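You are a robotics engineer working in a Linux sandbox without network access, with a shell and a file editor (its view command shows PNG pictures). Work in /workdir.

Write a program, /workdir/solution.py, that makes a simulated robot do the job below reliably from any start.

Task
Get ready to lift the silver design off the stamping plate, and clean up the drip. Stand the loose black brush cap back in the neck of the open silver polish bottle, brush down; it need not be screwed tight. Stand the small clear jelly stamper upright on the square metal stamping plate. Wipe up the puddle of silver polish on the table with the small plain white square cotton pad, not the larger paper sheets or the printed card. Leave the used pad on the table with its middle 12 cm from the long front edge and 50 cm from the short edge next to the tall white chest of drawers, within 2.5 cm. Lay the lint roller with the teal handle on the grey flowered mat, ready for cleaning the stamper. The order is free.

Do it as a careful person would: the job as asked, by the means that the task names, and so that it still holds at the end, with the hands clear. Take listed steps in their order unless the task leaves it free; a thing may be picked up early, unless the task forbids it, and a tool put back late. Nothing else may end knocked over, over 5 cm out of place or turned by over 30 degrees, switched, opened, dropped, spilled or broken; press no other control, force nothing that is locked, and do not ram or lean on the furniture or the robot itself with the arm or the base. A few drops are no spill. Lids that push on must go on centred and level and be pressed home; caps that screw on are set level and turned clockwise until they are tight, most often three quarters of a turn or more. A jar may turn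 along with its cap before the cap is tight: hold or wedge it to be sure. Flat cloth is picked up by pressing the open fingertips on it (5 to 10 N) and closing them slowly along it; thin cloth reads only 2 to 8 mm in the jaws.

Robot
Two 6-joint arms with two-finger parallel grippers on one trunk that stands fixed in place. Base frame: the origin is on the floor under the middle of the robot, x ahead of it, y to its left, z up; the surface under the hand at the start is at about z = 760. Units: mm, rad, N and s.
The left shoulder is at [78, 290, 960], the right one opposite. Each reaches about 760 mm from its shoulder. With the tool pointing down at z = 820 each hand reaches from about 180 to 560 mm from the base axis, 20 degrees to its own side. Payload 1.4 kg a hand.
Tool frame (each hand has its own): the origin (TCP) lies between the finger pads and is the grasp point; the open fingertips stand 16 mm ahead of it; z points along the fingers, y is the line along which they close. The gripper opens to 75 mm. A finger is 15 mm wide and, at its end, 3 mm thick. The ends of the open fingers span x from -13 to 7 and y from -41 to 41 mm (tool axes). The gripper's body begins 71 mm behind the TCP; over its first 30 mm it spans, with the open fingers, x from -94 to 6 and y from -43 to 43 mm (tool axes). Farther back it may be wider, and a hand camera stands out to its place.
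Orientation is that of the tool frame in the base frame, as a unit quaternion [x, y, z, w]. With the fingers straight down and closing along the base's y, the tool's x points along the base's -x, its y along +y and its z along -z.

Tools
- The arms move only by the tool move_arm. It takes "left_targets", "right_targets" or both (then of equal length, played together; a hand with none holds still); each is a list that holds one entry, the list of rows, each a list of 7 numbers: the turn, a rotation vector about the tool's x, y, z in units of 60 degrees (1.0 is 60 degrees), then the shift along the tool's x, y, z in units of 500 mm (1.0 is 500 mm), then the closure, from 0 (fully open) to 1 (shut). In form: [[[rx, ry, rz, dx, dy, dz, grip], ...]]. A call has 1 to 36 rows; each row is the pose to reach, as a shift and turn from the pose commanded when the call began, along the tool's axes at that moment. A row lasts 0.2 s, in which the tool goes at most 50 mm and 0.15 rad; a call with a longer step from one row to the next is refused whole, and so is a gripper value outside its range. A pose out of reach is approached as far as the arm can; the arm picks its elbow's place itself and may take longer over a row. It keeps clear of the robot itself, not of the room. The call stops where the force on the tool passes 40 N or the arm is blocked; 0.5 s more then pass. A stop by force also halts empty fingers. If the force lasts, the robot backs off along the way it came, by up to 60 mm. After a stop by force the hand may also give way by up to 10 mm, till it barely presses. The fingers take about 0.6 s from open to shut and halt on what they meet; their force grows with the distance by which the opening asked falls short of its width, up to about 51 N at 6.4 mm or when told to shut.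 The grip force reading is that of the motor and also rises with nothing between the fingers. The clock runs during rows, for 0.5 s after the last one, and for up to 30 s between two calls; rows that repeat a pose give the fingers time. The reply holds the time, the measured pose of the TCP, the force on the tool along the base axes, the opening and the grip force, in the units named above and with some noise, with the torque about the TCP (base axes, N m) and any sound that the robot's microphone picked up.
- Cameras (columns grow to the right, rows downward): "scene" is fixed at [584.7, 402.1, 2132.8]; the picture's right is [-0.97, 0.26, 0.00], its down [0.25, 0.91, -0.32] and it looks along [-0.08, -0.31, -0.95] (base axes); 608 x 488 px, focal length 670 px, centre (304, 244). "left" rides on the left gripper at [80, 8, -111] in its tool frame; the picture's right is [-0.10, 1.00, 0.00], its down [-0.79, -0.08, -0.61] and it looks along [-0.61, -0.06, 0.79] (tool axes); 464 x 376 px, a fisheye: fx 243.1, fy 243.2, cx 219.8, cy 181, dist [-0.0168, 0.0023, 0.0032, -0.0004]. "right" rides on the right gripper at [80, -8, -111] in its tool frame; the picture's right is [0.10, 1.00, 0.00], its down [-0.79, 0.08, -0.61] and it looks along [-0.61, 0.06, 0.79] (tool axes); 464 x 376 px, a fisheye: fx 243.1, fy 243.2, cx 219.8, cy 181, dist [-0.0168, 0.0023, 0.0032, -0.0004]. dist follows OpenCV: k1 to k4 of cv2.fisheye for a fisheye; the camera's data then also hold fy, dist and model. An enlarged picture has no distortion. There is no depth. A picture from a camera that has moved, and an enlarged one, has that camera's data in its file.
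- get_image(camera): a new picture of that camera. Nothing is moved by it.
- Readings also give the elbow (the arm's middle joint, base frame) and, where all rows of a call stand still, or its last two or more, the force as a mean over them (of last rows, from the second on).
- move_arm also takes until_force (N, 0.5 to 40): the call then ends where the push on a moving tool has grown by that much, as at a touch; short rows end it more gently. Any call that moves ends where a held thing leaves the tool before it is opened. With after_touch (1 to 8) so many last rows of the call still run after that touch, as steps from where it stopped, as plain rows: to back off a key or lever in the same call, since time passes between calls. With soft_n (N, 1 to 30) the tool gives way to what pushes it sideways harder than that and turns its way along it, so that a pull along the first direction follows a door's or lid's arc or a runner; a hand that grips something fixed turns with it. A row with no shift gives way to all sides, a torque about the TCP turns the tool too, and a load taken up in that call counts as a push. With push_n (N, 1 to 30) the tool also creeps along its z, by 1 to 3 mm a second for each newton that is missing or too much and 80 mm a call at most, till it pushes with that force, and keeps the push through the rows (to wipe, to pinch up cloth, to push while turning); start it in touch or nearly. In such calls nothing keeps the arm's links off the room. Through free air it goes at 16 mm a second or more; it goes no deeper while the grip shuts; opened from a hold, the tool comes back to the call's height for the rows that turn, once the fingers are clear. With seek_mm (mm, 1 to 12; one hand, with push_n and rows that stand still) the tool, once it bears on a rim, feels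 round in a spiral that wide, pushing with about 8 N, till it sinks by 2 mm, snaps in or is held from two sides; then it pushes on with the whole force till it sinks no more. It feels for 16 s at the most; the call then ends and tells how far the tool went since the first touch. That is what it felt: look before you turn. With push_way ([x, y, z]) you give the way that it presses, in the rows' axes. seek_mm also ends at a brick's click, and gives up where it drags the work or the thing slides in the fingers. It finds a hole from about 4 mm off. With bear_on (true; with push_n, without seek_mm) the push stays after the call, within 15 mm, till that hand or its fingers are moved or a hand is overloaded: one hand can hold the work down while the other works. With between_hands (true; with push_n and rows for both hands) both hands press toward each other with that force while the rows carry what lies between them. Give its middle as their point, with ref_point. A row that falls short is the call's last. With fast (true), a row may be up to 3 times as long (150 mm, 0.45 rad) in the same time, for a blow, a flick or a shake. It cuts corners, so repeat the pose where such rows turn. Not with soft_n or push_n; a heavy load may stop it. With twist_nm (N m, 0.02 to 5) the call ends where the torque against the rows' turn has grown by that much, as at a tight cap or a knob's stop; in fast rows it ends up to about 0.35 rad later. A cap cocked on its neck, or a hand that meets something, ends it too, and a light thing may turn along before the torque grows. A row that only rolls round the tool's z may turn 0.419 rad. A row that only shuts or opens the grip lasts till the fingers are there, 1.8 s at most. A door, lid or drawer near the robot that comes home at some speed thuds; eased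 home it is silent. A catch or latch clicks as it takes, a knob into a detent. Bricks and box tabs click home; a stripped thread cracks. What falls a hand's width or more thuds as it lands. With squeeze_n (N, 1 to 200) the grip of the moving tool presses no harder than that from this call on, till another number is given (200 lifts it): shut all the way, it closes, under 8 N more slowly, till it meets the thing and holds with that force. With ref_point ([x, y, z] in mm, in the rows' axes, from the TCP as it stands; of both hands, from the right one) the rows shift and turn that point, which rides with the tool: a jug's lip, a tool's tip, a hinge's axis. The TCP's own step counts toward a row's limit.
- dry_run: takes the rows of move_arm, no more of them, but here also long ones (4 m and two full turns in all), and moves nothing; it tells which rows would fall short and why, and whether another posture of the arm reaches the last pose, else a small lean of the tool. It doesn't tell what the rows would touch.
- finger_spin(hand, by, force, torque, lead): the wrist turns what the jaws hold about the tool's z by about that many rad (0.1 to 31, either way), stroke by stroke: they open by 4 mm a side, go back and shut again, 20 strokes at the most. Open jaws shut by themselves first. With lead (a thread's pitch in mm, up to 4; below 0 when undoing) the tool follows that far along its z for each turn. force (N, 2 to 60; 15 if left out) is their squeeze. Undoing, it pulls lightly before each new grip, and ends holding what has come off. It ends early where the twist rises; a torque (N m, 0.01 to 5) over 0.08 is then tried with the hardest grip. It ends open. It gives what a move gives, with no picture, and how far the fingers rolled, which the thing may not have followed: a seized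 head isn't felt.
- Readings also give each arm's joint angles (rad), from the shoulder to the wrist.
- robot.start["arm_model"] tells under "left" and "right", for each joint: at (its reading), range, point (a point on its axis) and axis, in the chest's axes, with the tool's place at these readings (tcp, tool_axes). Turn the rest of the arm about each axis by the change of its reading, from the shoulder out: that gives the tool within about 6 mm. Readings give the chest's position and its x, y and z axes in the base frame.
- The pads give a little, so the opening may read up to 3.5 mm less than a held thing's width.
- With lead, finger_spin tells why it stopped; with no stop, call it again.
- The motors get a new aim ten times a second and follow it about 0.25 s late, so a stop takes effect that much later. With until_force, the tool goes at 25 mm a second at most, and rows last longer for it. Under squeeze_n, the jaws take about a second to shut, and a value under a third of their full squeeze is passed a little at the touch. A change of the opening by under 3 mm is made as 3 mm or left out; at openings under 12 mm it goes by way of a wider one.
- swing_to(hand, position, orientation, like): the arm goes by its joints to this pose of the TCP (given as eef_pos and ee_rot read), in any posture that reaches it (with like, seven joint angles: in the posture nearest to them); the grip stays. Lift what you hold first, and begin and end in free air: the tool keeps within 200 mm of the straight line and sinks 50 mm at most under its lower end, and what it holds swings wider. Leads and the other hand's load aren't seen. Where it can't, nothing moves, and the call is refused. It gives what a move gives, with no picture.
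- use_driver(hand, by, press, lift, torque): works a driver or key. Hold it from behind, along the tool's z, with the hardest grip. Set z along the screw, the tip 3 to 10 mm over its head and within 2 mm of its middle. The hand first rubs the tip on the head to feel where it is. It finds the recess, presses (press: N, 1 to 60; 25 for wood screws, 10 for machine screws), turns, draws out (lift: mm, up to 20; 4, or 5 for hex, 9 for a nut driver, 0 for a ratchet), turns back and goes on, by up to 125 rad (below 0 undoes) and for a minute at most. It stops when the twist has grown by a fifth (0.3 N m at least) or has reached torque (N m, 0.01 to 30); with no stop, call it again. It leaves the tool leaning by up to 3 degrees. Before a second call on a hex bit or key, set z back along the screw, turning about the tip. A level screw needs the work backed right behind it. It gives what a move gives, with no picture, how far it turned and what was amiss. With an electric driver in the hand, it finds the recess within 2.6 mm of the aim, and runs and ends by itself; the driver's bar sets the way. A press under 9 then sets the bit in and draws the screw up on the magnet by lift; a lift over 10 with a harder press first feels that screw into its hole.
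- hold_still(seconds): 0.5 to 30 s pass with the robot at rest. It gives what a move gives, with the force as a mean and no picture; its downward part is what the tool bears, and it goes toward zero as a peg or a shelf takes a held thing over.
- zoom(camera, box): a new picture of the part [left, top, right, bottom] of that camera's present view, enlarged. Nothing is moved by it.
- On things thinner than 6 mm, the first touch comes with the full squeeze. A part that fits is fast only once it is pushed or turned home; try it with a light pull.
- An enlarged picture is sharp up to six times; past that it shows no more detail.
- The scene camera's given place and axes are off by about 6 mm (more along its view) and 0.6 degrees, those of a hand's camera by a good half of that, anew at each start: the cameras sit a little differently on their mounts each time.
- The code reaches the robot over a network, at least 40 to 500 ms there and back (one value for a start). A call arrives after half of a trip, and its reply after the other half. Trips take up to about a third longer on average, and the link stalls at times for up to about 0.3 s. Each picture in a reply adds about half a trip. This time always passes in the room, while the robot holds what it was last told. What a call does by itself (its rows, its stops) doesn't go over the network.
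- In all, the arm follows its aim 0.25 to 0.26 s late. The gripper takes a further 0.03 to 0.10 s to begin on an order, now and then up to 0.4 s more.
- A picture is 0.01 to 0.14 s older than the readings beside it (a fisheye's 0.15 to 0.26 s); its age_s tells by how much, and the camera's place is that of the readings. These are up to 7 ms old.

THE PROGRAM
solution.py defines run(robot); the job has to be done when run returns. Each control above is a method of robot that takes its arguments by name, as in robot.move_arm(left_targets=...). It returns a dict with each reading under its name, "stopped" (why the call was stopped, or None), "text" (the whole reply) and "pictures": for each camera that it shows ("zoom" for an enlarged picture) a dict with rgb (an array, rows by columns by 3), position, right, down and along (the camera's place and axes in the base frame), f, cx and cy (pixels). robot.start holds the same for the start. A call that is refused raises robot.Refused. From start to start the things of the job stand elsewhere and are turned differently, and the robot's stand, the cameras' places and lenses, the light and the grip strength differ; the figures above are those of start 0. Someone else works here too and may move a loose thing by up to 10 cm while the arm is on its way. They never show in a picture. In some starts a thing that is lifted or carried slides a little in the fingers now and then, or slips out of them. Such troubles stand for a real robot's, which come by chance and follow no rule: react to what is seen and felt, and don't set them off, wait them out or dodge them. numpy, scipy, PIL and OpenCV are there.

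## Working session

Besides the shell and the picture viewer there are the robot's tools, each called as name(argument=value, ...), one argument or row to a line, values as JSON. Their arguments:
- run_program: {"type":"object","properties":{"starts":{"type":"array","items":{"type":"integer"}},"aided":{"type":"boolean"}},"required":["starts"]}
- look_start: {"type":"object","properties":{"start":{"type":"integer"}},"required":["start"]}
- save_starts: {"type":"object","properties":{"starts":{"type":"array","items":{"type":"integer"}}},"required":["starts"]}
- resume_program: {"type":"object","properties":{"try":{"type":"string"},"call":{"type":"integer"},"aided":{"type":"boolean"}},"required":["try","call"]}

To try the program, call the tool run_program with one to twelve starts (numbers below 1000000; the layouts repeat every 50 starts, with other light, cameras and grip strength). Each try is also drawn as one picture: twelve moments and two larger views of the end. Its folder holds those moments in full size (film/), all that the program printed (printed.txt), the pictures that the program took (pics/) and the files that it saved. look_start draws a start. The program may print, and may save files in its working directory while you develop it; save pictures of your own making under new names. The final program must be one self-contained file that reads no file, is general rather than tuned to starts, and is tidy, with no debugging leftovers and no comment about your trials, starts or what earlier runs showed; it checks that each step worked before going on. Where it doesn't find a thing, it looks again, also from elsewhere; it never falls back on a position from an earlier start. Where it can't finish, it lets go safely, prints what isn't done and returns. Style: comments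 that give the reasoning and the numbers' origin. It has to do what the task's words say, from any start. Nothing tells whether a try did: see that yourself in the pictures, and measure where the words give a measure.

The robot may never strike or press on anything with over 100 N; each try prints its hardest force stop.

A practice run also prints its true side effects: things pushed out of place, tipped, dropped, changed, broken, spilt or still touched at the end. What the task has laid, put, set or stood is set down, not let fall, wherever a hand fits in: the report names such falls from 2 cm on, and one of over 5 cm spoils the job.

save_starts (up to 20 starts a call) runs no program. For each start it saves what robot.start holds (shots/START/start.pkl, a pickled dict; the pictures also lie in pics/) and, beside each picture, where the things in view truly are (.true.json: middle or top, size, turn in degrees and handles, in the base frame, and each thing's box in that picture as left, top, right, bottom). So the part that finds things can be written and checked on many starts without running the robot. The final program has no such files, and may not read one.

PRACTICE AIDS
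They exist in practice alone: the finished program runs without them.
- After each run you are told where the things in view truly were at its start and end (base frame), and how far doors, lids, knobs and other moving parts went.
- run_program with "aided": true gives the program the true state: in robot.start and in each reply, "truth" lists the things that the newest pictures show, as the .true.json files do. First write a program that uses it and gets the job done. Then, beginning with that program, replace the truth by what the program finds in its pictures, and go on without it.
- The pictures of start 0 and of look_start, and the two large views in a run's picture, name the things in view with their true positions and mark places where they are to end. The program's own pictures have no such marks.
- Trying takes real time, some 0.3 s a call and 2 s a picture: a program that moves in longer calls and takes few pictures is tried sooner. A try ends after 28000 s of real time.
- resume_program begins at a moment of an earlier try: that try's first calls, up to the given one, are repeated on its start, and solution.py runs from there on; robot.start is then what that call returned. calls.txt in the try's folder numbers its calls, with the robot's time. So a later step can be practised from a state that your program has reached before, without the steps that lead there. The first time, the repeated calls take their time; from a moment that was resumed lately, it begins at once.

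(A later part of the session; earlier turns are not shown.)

run_program(
  starts=[288,338,389],
)

```text
start 288: the program ran to its end; ended at 708 s after 465 calls; force stops 0; side effects: none; picture: runs/066_start288/film.png
truly, at the start (base frame, mm): polish brush cap middle [655.0, -110.0, 770.0], turned -13.0 degrees; silver stamping polish middle [636.0, -2.0, 785.0], turned 70.0 degrees; jelly stamper middle [706.0, 13.0, 784.0], turned -173.0 degrees; penguin stamping plate middle [672.0, -90.0, 762.0], turned 82.0 degrees; cotton pad middle [389.0, -35.0, 761.0], its own corners [[383.0, 3.0, 761.0], [350.0, -41.0, 761.0], [394.0, -74.0, 761.0], [427.0, -30.0, 761.0]], 100% lying open; table front strip top [463.0, 103.0, 760.0], turned -135.0 degrees; lint roller middle [691.0, 373.0, 783.0], turned 146.0 degrees; flowered work mat middle [670.0, -105.0, 761.0], turned -135.0 degrees; polish brush cap middle [424.0, -219.0, 798.0], turned -160.0 degrees; polish brush cap middle [389.0, -269.0, 798.0], turned -146.0 degrees; polish brush cap middle [347.0, -318.0, 798.0], turned -104.0 degrees; blue stamping polish middle [424.0, -219.0, 783.0], turned -160.0 degrees; white stamping polish middle [389.0, -269.0, 783.0], turned -146.0 degrees; polish brush cap middle [470.0, -272.0, 798.0], turned -132.0 degrees; gel polish bottle middle [347.0, -318.0, 783.0], turned -104.0 degrees; polish brush cap middle [435.0, -322.0, 798.0], turned -118.0 degrees
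truly, at the end (base frame, mm): polish brush cap middle [636.0, -4.0, 804.0], turned -47.0 degrees; silver stamping polish middle [636.0, -4.0, 785.0], turned 70.0 degrees; jelly stamper middle [672.0, -91.0, 785.0], turned 157.0 degrees; penguin stamping plate middle [672.0, -90.0, 762.0], turned 81.0 degrees; cotton pad middle [281.0, -79.0, 761.0], its own corners [[274.0, -40.0, 761.0], [243.0, -86.0, 761.0], [288.0, -117.0, 761.0], [319.0, -71.0, 761.0]], 100% lying open; table front strip top [463.0, 103.0, 760.0], turned -135.0 degrees; lint roller middle [558.0, -119.0, 784.0], turned 67.0 degrees; flowered work mat middle [670.0, -104.0, 761.0], turned -135.0 degrees; remover bottle cap middle [311.0, -679.0, 888.0], turned -147.0 degrees; mixer power key middle [344.0, -520.0, 782.0], slid to -0.0 (shut 0.0, open 2.0); mixer cup middle [375.0, -559.0, 818.0], slid to -0.0 (shut 0.0, open 3.0); remover bottle middle [311.0, -679.0, 826.0], turned -147.0 degrees; vortex mixer middle [370.0, -554.0, 785.0], turned -135.0 degrees; polish brush cap middle [347.0, -318.0, 798.0], turned -104.0 degrees; gel polish bottle middle [347.0, -318.0, 783.0], turned -104.0 degrees; polish brush cap middle [389.0, -269.0, 798.0], turned -146.0 degrees
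truly, parts that move: mixer cup slides from 0 (shut) to 3 (open) mm: -0 at the start, -0 to -0 on the way, -0 at the end; mixer power key slides from 0 (shut) to 2 (open) mm: -0 at the start, -0 to -0 on the way, -0 at the end; jelly stamper head slides from 0 (shut) to 4 (open) mm: -0 at the start, -0 to -0 on the way, -0 at the end; dispenser lid turns from 0 (shut) to 125 (open) degrees: 0 at the start, 0 to 0 on the way, 0 at the end; sticky roll turns from 0 (shut) to 360 (open) degrees: -0 at the start, -2.3 to 2.8 on the way, 2.8 at the end
All steps are done.
calls 465 time None real 1260s goal err [ 1.5 -1. ]

start 338: the program ran to its end; ended at 902 s after 651 calls; force stops 0; side effects: none; picture: runs/066_start338/film.png
truly, at the start (base frame, mm): polish brush cap middle [655.0, -110.0, 770.0], turned -13.0 degrees; silver stamping polish middle [636.0, -2.0, 785.0], turned 70.0 degrees; jelly stamper middle [706.0, 13.0, 784.0], turned -173.0 degrees; penguin stamping plate middle [672.0, -90.0, 762.0], turned 82.0 degrees; cotton pad middle [389.0, -35.0, 761.0], its own corners [[383.0, 3.0, 761.0], [350.0, -41.0, 761.0], [394.0, -74.0, 761.0], [427.0, -30.0, 761.0]], 100% lying open; table front strip top [463.0, 103.0, 760.0], turned -135.0 degrees; lint roller middle [691.0, 372.0, 783.0], turned 146.0 degrees; flowered work mat middle [670.0, -105.0, 761.0], turned -135.0 degrees; mixer cup middle [375.0, -559.0, 818.0], slid to -0.0 (shut 0.0, open 3.0); mixer power key middle [344.0, -520.0, 782.0], slid to -0.0 (shut 0.0, open 2.0); remover bottle cap middle [311.0, -679.0, 888.0], turned -147.0 degrees; polish brush cap middle [346.0, -318.0, 798.0], turned -104.0 degrees; vortex mixer middle [370.0, -554.0, 785.0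], turned -135.0 degrees; gel polish bottle middle [346.0, -318.0, 783.0], turned -104.0 degrees; remover bottle middle [311.0, -679.0, 826.0], turned -147.0 degrees; polish brush cap middle [435.0, -322.0, 798.0], turned -118.0 degrees
truly, at the end (base frame, mm): polish brush cap middle [635.0, -4.0, 804.0], turned -59.0 degrees; silver stamping polish middle [635.0, -4.0, 785.0], turned 69.0 degrees; jelly stamper middle [671.0, -90.0, 785.0], turned 157.0 degrees; penguin stamping plate middle [672.0, -90.0, 762.0], turned 81.0 degrees; cotton pad middle [283.0, -74.0, 761.0], its own corners [[287.0, -37.0, 761.0], [245.0, -69.0, 761.0], [278.0, -112.0, 761.0], [321.0, -79.0, 761.0]], 100% lying open; table front strip top [463.0, 103.0, 760.0], turned -135.0 degrees; lint roller middle [559.0, -116.0, 784.0], turned 68.0 degrees; flowered work mat middle [670.0, -105.0, 761.0], turned -135.0 degrees; remover bottle cap middle [311.0, -679.0, 888.0], turned -147.0 degrees; mixer power key middle [344.0, -520.0, 782.0], slid to -0.0 (shut 0.0, open 2.0); mixer cup middle [375.0, -559.0, 818.0], slid to -0.0 (shut 0.0, open 3.0); remover bottle middle [311.0, -679.0, 826.0], turned -147.0 degrees; vortex mixer middle [370.0, -554.0, 785.0], turned -135.0 degrees; polish brush cap middle [346.0, -318.0, 798.0], turned -104.0 degrees; gel polish bottle middle [346.0, -318.0, 783.0], turned -104.0 degrees; polish brush cap middle [389.0, -269.0, 798.0], turned -146.0 degrees
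truly, parts that move: mixer cup slides from 0 (shut) to 3 (open) mm: -0 at the start, -0 to -0 on the way, -0 at the end; mixer power key slides from 0 (shut) to 2 (open) mm: -0 at the start, -0 to -0 on the way, -0 at the end; jelly stamper head slides from 0 (shut) to 4 (open) mm: -0 at the start, -0 to -0 on the way, -0 at the end; dispenser lid turns from 0 (shut) to 125 (open) degrees: 0 at the start, 0 to 0 on the way, 0 at the end; sticky roll turns from 0 (shut) to 360 (open) degrees: -0 at the start, -13.5 to -0 on the way, -12.4 at the end
All steps are done.
calls 651 time None real 1441s goal err [ 1.2 -1.7]

start 389: the program ran to its end; ended at 1428 s after 969 calls; force stops 0; side effects: silver polish tipped; silver polish was pushed out of place; picture: runs/066_start389/film.png
truly, at the start (base frame, mm): polish brush cap middle [655.0, -110.0, 770.0], turned -13.0 degrees; silver stamping polish middle [643.0, -7.0, 785.0], turned 62.0 degrees; jelly stamper middle [728.0, -13.0, 784.0], turned -117.0 degrees; penguin stamping plate middle [672.0, -90.0, 762.0], turned 82.0 degrees; cotton pad middle [389.0, -35.0, 761.0], its own corners [[383.0, 3.0, 761.0], [350.0, -41.0, 761.0], [394.0, -74.0, 761.0], [427.0, -30.0, 761.0]], 100% lying open; table front strip top [463.0, 103.0, 760.0], turned -135.0 degrees; lint roller middle [573.0, 288.0, 783.0], turned -72.0 degrees; flowered work mat middle [670.0, -105.0, 761.0], turned -135.0 degrees; polish brush cap middle [424.0, -219.0, 798.0], turned -160.0 degrees; polish brush cap middle [389.0, -269.0, 798.0], turned -146.0 degrees; polish brush cap middle [347.0, -318.0, 798.0], turned -104.0 degrees; blue stamping polish middle [424.0, -219.0, 783.0], turned -160.0 degrees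; white stamping polish middle [389.0, -269.0, 783.0], turned -146.0 degrees; polish brush cap middle [470.0, -272.0, 798.0], turned -132.0 degrees; gel polish bottle middle [347.0, -318.0, 783.0], turned -104.0 degrees; polish brush cap middle [435.0, -322.0, 798.0], turned -118.0 degrees
truly, at the end (base frame, mm): polish brush cap middle [458.0, -116.0, 774.0], turned 104.0 degrees; silver stamping polish middle [477.0, -112.0, 774.0], turned 99.0 degrees; jelly stamper middle [669.0, -90.0, 785.0], turned -95.0 degrees; penguin stamping plate middle [673.0, -89.0, 762.0], turned 82.0 degrees; cotton pad middle [281.0, -68.0, 761.0], its own corners [[285.0, -32.0, 761.0], [244.0, -61.0, 761.0], [275.0, -106.0, 761.0], [319.0, -73.0, 761.0]], 100% lying open; table front strip top [463.0, 103.0, 760.0], turned -135.0 degrees; lint roller middle [686.0, -27.0, 784.0], turned -5.0 degrees; flowered work mat middle [670.0, -103.0, 761.0], turned -135.0 degrees; remover bottle cap middle [311.0, -679.0, 888.0], turned -147.0 degrees; mixer cup middle [375.0, -559.0, 818.0], slid to -0.0 (shut 0.0, open 3.0); remover bottle middle [311.0, -679.0, 826.0], turned -147.0 degrees; vortex mixer middle [370.0, -554.0, 785.0], turned -135.0 degrees; polish brush cap middle [347.0, -318.0, 798.0], turned -104.0 degrees; gel polish bottle middle [347.0, -318.0, 783.0], turned -104.0 degrees; polish brush cap middle [389.0, -269.0, 798.0], turned -146.0 degrees; polish brush cap middle [435.0, -322.0, 798.0], turned -118.0 degrees
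truly, parts that move: mixer cup slides from 0 (shut) to 3 (open) mm: -0 at the start, -0 to -0 on the way, -0 at the end; mixer power key slides from 0 (shut) to 2 (open) mm: -0 at the start, -0 to -0 on the way, -0 at the end; dispenser lid turns from 0 (shut) to 125 (open) degrees: 0 at the start, 0 to 0 on the way, 0 at the end; jelly stamper head slides from 0 (shut) to 4 (open) mm: -0 at the start, -0 to -0 on the way, -0 at the end; sticky roll turns from 0 (shut) to 360 (open) degrees: -0 at the start, -0 to 14.9 on the way, 8.4 at the end
Could not stand the brush cap in the bottle this time: the left hand does not get to where it is sent
Could not wipe up the puddle this time: the left arm was stopped: out of reach
Could not put the bottle back where it stood this time: the left arm was stopped: stopped in row 6 (left hand): the held thing left the tool; the commanded pose is now the measured one
Could not stand the brush cap in the bottle this time: the brush cap is not to be seen on the bottle
Could not put the bottle back where it stood this time: the open bottle is nowhere to be seen
Could not put the bottle back where it stood this time: the open bottle is nowhere to be seen
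Could not put the bottle back where it stood this time: the open bottle is nowhere to be seen
Not done: stand the brush cap in the bottle; put the bottle back where it stood
calls 969 time None real 1819s goal err [ 0.5 -1.5]
```

```bash
cd /workdir && cat t74.py t75.py && grep -n -i "errand\|pinch\|slide\|stopped\|trouble" runs/066_start389/log.txt | cut -c1-200 | head -50
```

```text
import sys,dev,numpy as np
np.set_printoptions(precision=1,suppress=True,linewidth=200)
run=sys.argv[1];a,b=map(int,sys.argv[2:4]);C=dev.calls(run)
for n in range(a,b):
    name,kw,r=C[n]
    if name=='move_arm':
        side='left' if 'left_targets' in kw else 'right'
        rows=np.array(kw[side+'_targets'][0])
        from scipy.spatial.transform import Rotation as Ro
        R=Ro.from_quat(C[n-1][2].get(side+'_ee_rot',r[side+'_ee_rot'])).as_matrix()
        print(n,len(rows),'cmd',R@rows[-1,3:6]*500,'pos',np.array(r[side+'_eef_pos']),'F',r[side+'_contact_force'],np.round(np.delete(r[side+'_joint angles'],2),2).tolist(),{k:v for k,v in kw.items() if 'targets' not in k},r['stopped'] or '')
import dev,sys,numpy as np,cv2
from PIL import Image
ims=[]
for a in sys.argv[1:]:
    run,ns=a.split(':');C=dev.calls(run)
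    for n in map(int,ns.split(',')):
        while not C[n][2]['pictures']: n-=1
        im=dev.rgb(run,n,C);im=cv2.resize(im,(400,324),interpolation=cv2.INTER_AREA)
        cv2.putText(im,f'{run[9:]}:{n}',(2,12),0,.45,(255,0,0));ims.append(im)
while len(ims)%3: ims.append(0*ims[0])
Image.fromarray(np.vstack([np.hstack(ims[i:i+3]) for i in range(0,len(ims),3)])).save('v/b.png')
2:[62] ERRAND the open bottle left cost 4.1 lean at place 50 grip [  0.   0. 782.] goal [ -89.9 -156.1 -761. ] 0
18:[161] ERRAND the open bottle right cost 4.5 lean at place 50 grip [  0.   0. 782.] goal [ -97.1 -144.3 -761. ] 0
32:[217] ERRAND the brush cap right cost 0.7 lean at place 50 grip [-13.   -1.6 781.9] goal [ 670.  -221.2   57.2] 174
78:[332] ERRAND the stamper right cost 7.4 lean at place 64 grip [ -4.8 -11.6 809.9] goal [  -8.5   11.8 -760. ] 22
99:[397] ERRAND the lint roller left cost 4.7 lean at place 45 grip [-56.    0.  780.1] goal [ -45.4   62.8 -760. ] 38
124:[473] PADSLIDE left cost 9.1 [[236.1 321.4  12. ]
163:[537] Could not wipe up the puddle this time: the left arm was stopped: out of reach
165:[556] PADSLIDE left cost 0.7 [[201.9 301.6  12. ]
215:[649] CAPPINCH right cost 0.2 [ 2.5 11.5]
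225:[702] ERRAND the capped bottle left cost 24.0 lean at place 50 grip [ -9.9   4.1 793.8] goal [-101.3   60.1 -761. ] 0
235:[735] Could not put the bottle back where it stood this time: the left arm was stopped: stopped in row 6 (left hand): the held thing left the tool; the commanded pose is now the measured one
237:[754] CAPPINCH right cost 0.0 [ 1.4 -0.6]
```

View /workdir/runs/066_start389/film.png

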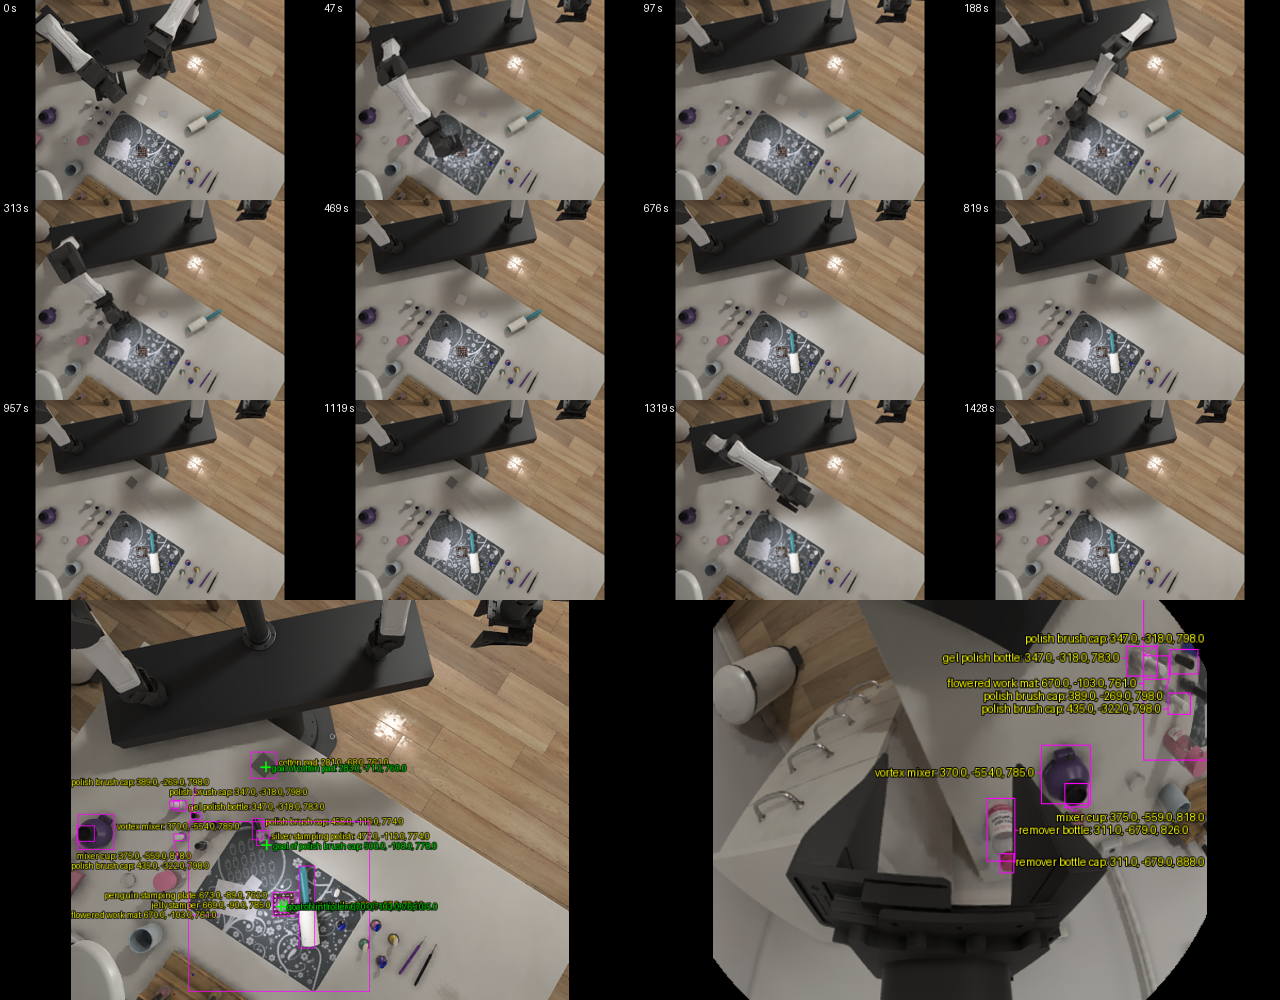

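```bash
cd /workdir && sed -n '1,32p;70,79p;213,240p' runs/066_start389/log.txt | cut -c1-190; python t74.py 066_start389 702 736 | cut -c1-190; python t75.py 066_start389:95,108,118,726,730,734
```

```text
[62] SURVEY open bottle [-87.1  51.8] | plate [-8.6 11.9 35.4] | brush cap [-20.3 -19.7  23.6] | stamper [-21.2 106.4] | lint roller [-343.   217.1  -28.6] | cotton pad [-251.2 -144.8    6.6
[62] ERRAND the open bottle left cost 4.1 lean at place 50 grip [  0.   0. 782.] goal [ -89.9 -156.1 -761. ] 0
[66]    fit the open bottle moved [-0.3  0. ] [] score 0.50 reach 3 camz 862
[66]    fit the open bottle moved [  4.9 -11.2] [] score 0.19 reach 12 camz 862
[69]   approach z 817 [-1.  -1.6  2.6] 0.5deg
[70]    fit the open bottle moved [0.2 0. ] [] score 0.38 reach 3 camz 828
[73]   approach z 798 [ 0.  -1.   1.2] 0.5deg
[82]   settle x3 z 789 [-2.9 -0.  -5.2]
[91]   settle x3 z 782 [ 0.   1.  -0.7]
[92]   jaws 0 25.8
[98]   travelled, height 20 w 25.8
[101]   approach z 791 [ 4.2 -0.1 12.9] 0.3deg
[120]   travelled, height 36 w 25.8
[123]   approach z 791 [ 0.7 -1.2  5. ] 0.7deg
[139]   jaws 48.0 47.8
[142] Could not stand the brush cap in the bottle this time: the left hand does not get to where it is sent
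[161] SURVEY open bottle [-70.4  55.1] | plate [-8.5 11.8 35.6] | brush cap [-20.5 -20.   24. ] | stamper [-21.5 104. ] | lint roller [-340.9  217.3  -28.5] | cotton pad [-249.3 -144.5    6.
[161] ERRAND the open bottle right cost 4.5 lean at place 50 grip [  0.   0. 782.] goal [ -97.1 -144.3 -761. ] 0
[165]    fit the open bottle moved [-0.3 -0.7] [] score 0.47 reach 3 camz 858
[165]    fit the open bottle moved [-0.4 -0.8] [] score 0.47 reach 12 camz 858
[168]   approach z 817 [-1.8 -1.9  6.2] 0.6deg
[169]    fit the open bottle moved [ 0.2 -0.2] [] score 0.30 reach 3 camz 835
[172]   approach z 798 [-1.1  0.5 -0.3] 0.6deg
[175]   settle x1 z 789 [-0.6  1.5  2.1]
[178]   settle x1 z 782 [-0.2  1.6 -1.1]
[179]   jaws 0 26.9
[185]   travelled, height 64 w 26.7
[188]   approach z 793 [-0.8 -0.9  6.4] 1.0deg
[191]   settle x1 z 787 [0.9 2.1 1.4]
[195]   jaws 50.0 49.8
[217] SURVEY open bottle [ -95.8 -140.7] | plate [-8.5 11.8 35.6] | brush cap [-20.6 -20.   24. ] | stamper [-22.2 105.7] | lint roller [-341.   217.3  -28.6] | cotton pad [-249.3 -144.5    
[217] ERRAND the brush cap right cost 0.7 lean at place 50 grip [-13.   -1.6 781.9] goal [ 670.  -221.2   57.2] 174
[304]    fit the open bottle moved [0.1 0.1] [] score 0.54 reach 3 camz 976
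[307]   steer s 32 h 8 miss [ 0.4 -0.1 -0.9] tilt 1.7 | mid [  0.4  -0.1 817.1] 
[308]    grip slip [ 0.1 -0.1 -0.2] 0.1 q 0.78 w 15.4
[308]    fit the open bottle moved [0. 0.] [] score 0.69 reach 3 camz 974
[308]  HOVER 32 after 5 at [ 0.3 -0.   7.3] 
[309]   jaws 50.0 50.2
[310]  LEAN [ 2.5 11.5] q 0.67 
[332] SURVEY capped bottle [ -95.7 -140.8] | plate [-8.5 11.8 35.4] | stamper [-22.2 105.6] | lint roller [-340.9  217.2  -28.5] | cotton pad [-249.3 -144.6    6.8] stands 3 puddles [785] sc
[332] ERRAND the stamper right cost 7.4 lean at place 64 grip [ -4.8 -11.6 809.9] goal [  -8.5   11.8 -760. ] 22
[336]    fit the stamper moved [-0.1 -0.7] [] score 0.39 reach 3 camz 858
[625]   clings False lift [-5.3 -1.5 15.6]
[649] SURVEY capped bottle [ -96.  -140.8] | plate [-8.5 11.6 35.4] | stamper [-9.7  8.4] | lint roller [-42.4  65.2  38.5] | cotton pad [-305.4 -243.3   79.7] stands 3 puddles [] scores  bo
[649] CAPPINCH right cost 0.2 [ 2.5 11.5]
[655]   approach z 868 [-1.2  1.6  5.6] 1.1deg
[656]  LEAN [-0.2 12.8] q 0.60 
[659]   approach z 853 [-1.4  0.6  0.3] 1.1deg
[662]   settle x1 z 841 [ 0.1 -1.4 -0.3]
[677]   settle x5 z 833 [ 0.8 -1.  -0.8]
[678]   jaws 0 16.2
[679]   jaws 56.0 56.2
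[680]  LEAN [ 1.4 -0.6] q 0.64 
[702] SURVEY capped bottle [ -96.7 -142.4] | plate [-8.5 11.6 35.4] | stamper [-9.7  8.4] | lint roller [-42.5  65.3  38.5] | cotton pad [-305.4 -243.3   79.7] stands 3 puddles [] scores  bo
[702] ERRAND the capped bottle left cost 24.0 lean at place 50 grip [ -9.9   4.1 793.8] goal [-101.3   60.1 -761. ] 0
[706]    fit the capped bottle moved [-0.2 -0.1] [] score 0.48 reach 3 camz 874
[706]    fit the capped bottle moved [-0.2  0. ] [] score 0.47 reach 12 camz 874
[709]   approach z 829 [-4.7  1.4 -2.6] 0.9deg
[710]    fit the capped bottle moved [-0.3  0.4] [] score 0.53 reach 3 camz 836
[713]   approach z 810 [-1.   1.6 -0.2] 0.9deg
[719]   settle x2 z 801 [ 1.3  0.8 -0.2]
[725]   settle x2 z 794 [ 0.3 -0.5 -0.6]
[726]   jaws 0 27.2
[732]   jaws 48.0 47.7
[735] Could not put the bottle back where it stood this time: the left arm was stopped: stopped in row 6 (left hand): the held thing left the tool; the commanded pose is now the measured one
[754] SURVEY plate [-8.5 11.7 35.4] | brush cap [-152.7 -168.2   54.4] | stamper [-9.8  8.3] | lint roller [-42.4  65.2  38.5] | cotton pad [-305.5 -243.3   79.7] stands 3 puddles [] scores 
[754] CAPPINCH right cost 0.0 [ 1.4 -0.6]
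[760]   approach z 868 [0.3 1.3 5.6] 0.8deg
[764] Could not stand the brush cap in the bottle this time: the brush cap is not to be seen on the bottle
[783] SURVEY plate [-8.5 11.6 35.4] | brush cap [-152.7 -168.2   54. ] | stamper [-9.8  9. ] | lint roller [-42.5  65.3  38.5] | cotton pad [-305.5 -243.3   79.7] stands 3 puddles [] scores 
703 32 cmd [-578.5  -56.7 -422.4] pos [ 492.6 -115.3  861.4] F [4.3, -3.1, 0.9] [0.68, 0.86, 1.25, 0.23, 1.19, -0.32] {} 
707 16 cmd [  5.2  -6.6 -37.8] pos [ 495.3 -119.5  821.2] F [-3.9, 4.2, 1.8] [0.69, 0.96, 1.25, 0.16, 1.19, -0.32] {} 
711 8 cmd [  5.5  -6.8 -16.8] pos [ 501.  -125.9  804.4] F [-7.9, 6.1, 2.6] [0.69, 1.02, 1.19, 0.16, 1.19, -0.32] {} 
714 4 cmd [ 0.4 -2.7 -9. ] pos [ 503.  -128.7  795.4] F [-5.4, 4.9, 0.8] [0.69, 1.05, 1.18, 0.14, 1.19, -0.32] {} 
717 1 cmd [-2.  -0.7  0.6] pos [ 502.6 -129.7  795.9] F [-3.8, 4.2, -0.3] [0.69, 1.05, 1.18, 0.14, 1.19, -0.32] {} 
720 3 cmd [-1.7  0.5 -6.8] pos [ 502.6 -131.2  793.9] F [-1.9, 3.1, 0.6] [0.7, 1.05, 1.18, 0.12, 1.19, -0.32] {} 
723 3 cmd [-2.   2.  -4.9] pos [ 500.8 -129.9  788.7] F [3.0, -2.0, 0.7] [0.7, 1.06, 1.18, 0.13, 1.19, -0.32] {} 
726 3 cmd [0. 0. 0.] pos [ 500.1 -130.1  786.8] F [-3.2, 3.8, 0.8] [0.7, 1.06, 1.17, 0.13, 1.2, -0.32] {'squeeze_n': 20} 
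729 11 cmd [-5.3  6.  60.4] pos [ 490.4 -120.1  828.4] F [1.0, -2.1, -1.9] [0.69, 0.96, 1.19, 0.26, 1.2, -0.32] {} 
730 16 cmd [134.2 147.9   4.4] pos [567.4 -61.  850. ] F [-1.7, 0.9, 0.2] [0.52, 1.07, 0.87, 0.49, 1.09, -0.46] {} stopped in row 6 (left hand): the held thing left the tool; the commanded p
731 4 cmd [ 0.1  0.3 17.8] pos [565.9 -59.8 856.6] F [-3.5, 0.9, -0.8] [0.52, 1.08, 0.84, 0.55, 1.09, -0.46] {} 
732 3 cmd [0. 0. 0.] pos [566.3 -60.2 859. ] F [3.1, -1.1, -0.4] [0.52, 1.08, 0.83, 0.55, 1.09, -0.46] {} 
733 10 cmd [-7.7  6.3 57.7] pos [558.5 -54.9 912.3] F [3.6, -2.2, -1.3] [0.52, 1.01, 0.73, 0.72, 1.09, -0.46] {} 
734 8 cmd [-15.4  11.1  62.8] pos [543.5 -43.  990.1] F [10.7, -5.8, 3.3] [0.52, 0.96, 0.52, 0.98, 1.08, -0.47] {} 
735 28 cmd [-413.5  532.9   14.6] pos [ 127.5  488.7 1007. ] F [1.7, 1.1, 0.9] [-1.22, -0.1, 1.82, 1.43, 1.58, 0.0] {} 
```

View /workdir/v/b.png

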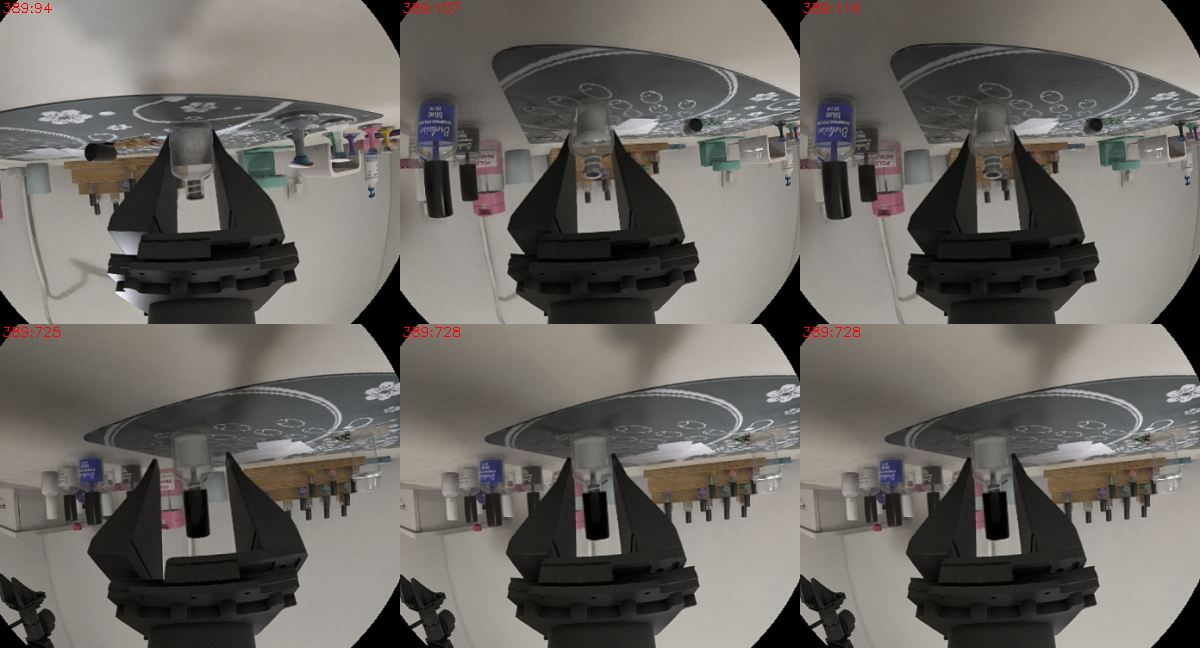

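```bash
cd /workdir && python - <<'E'
from ed import *
sub('h_job.py','''        cap, stamper, bottle, *_ = tries = dict.fromkeys(steps, 0)
''','''        cap, stamper, bottle, roller, *_ = tries = dict.fromkeys(steps, 0)
        # The bottle is fetched for the sake of cap and stamper, and the roller must not take its place meanwhile.
        waits = {bottle: {cap, stamper}, roller: {bottle}}
''')
sub('h_job.py','''            to_try = [name for name in undone if tries[name] < self.TRIES]
            if bottle in to_try and (cap in to_try or stamper in to_try):  # it was fetched for their sake
                to_try.remove(bottle)
''','''            to_try = [name for name in undone if tries[name] < self.TRIES]
            to_try = [name for name in to_try if waits.get(name, set()).isdisjoint(to_try)]
''')
E
python lint.py | tail -1; python -c "import dev;open('solution.py','w').write(dev.source())"; cp solution.py solution_067.py; python -c "import solution; print(solution.Job.TRIES)"
```

```text
2181 lines []
6
```

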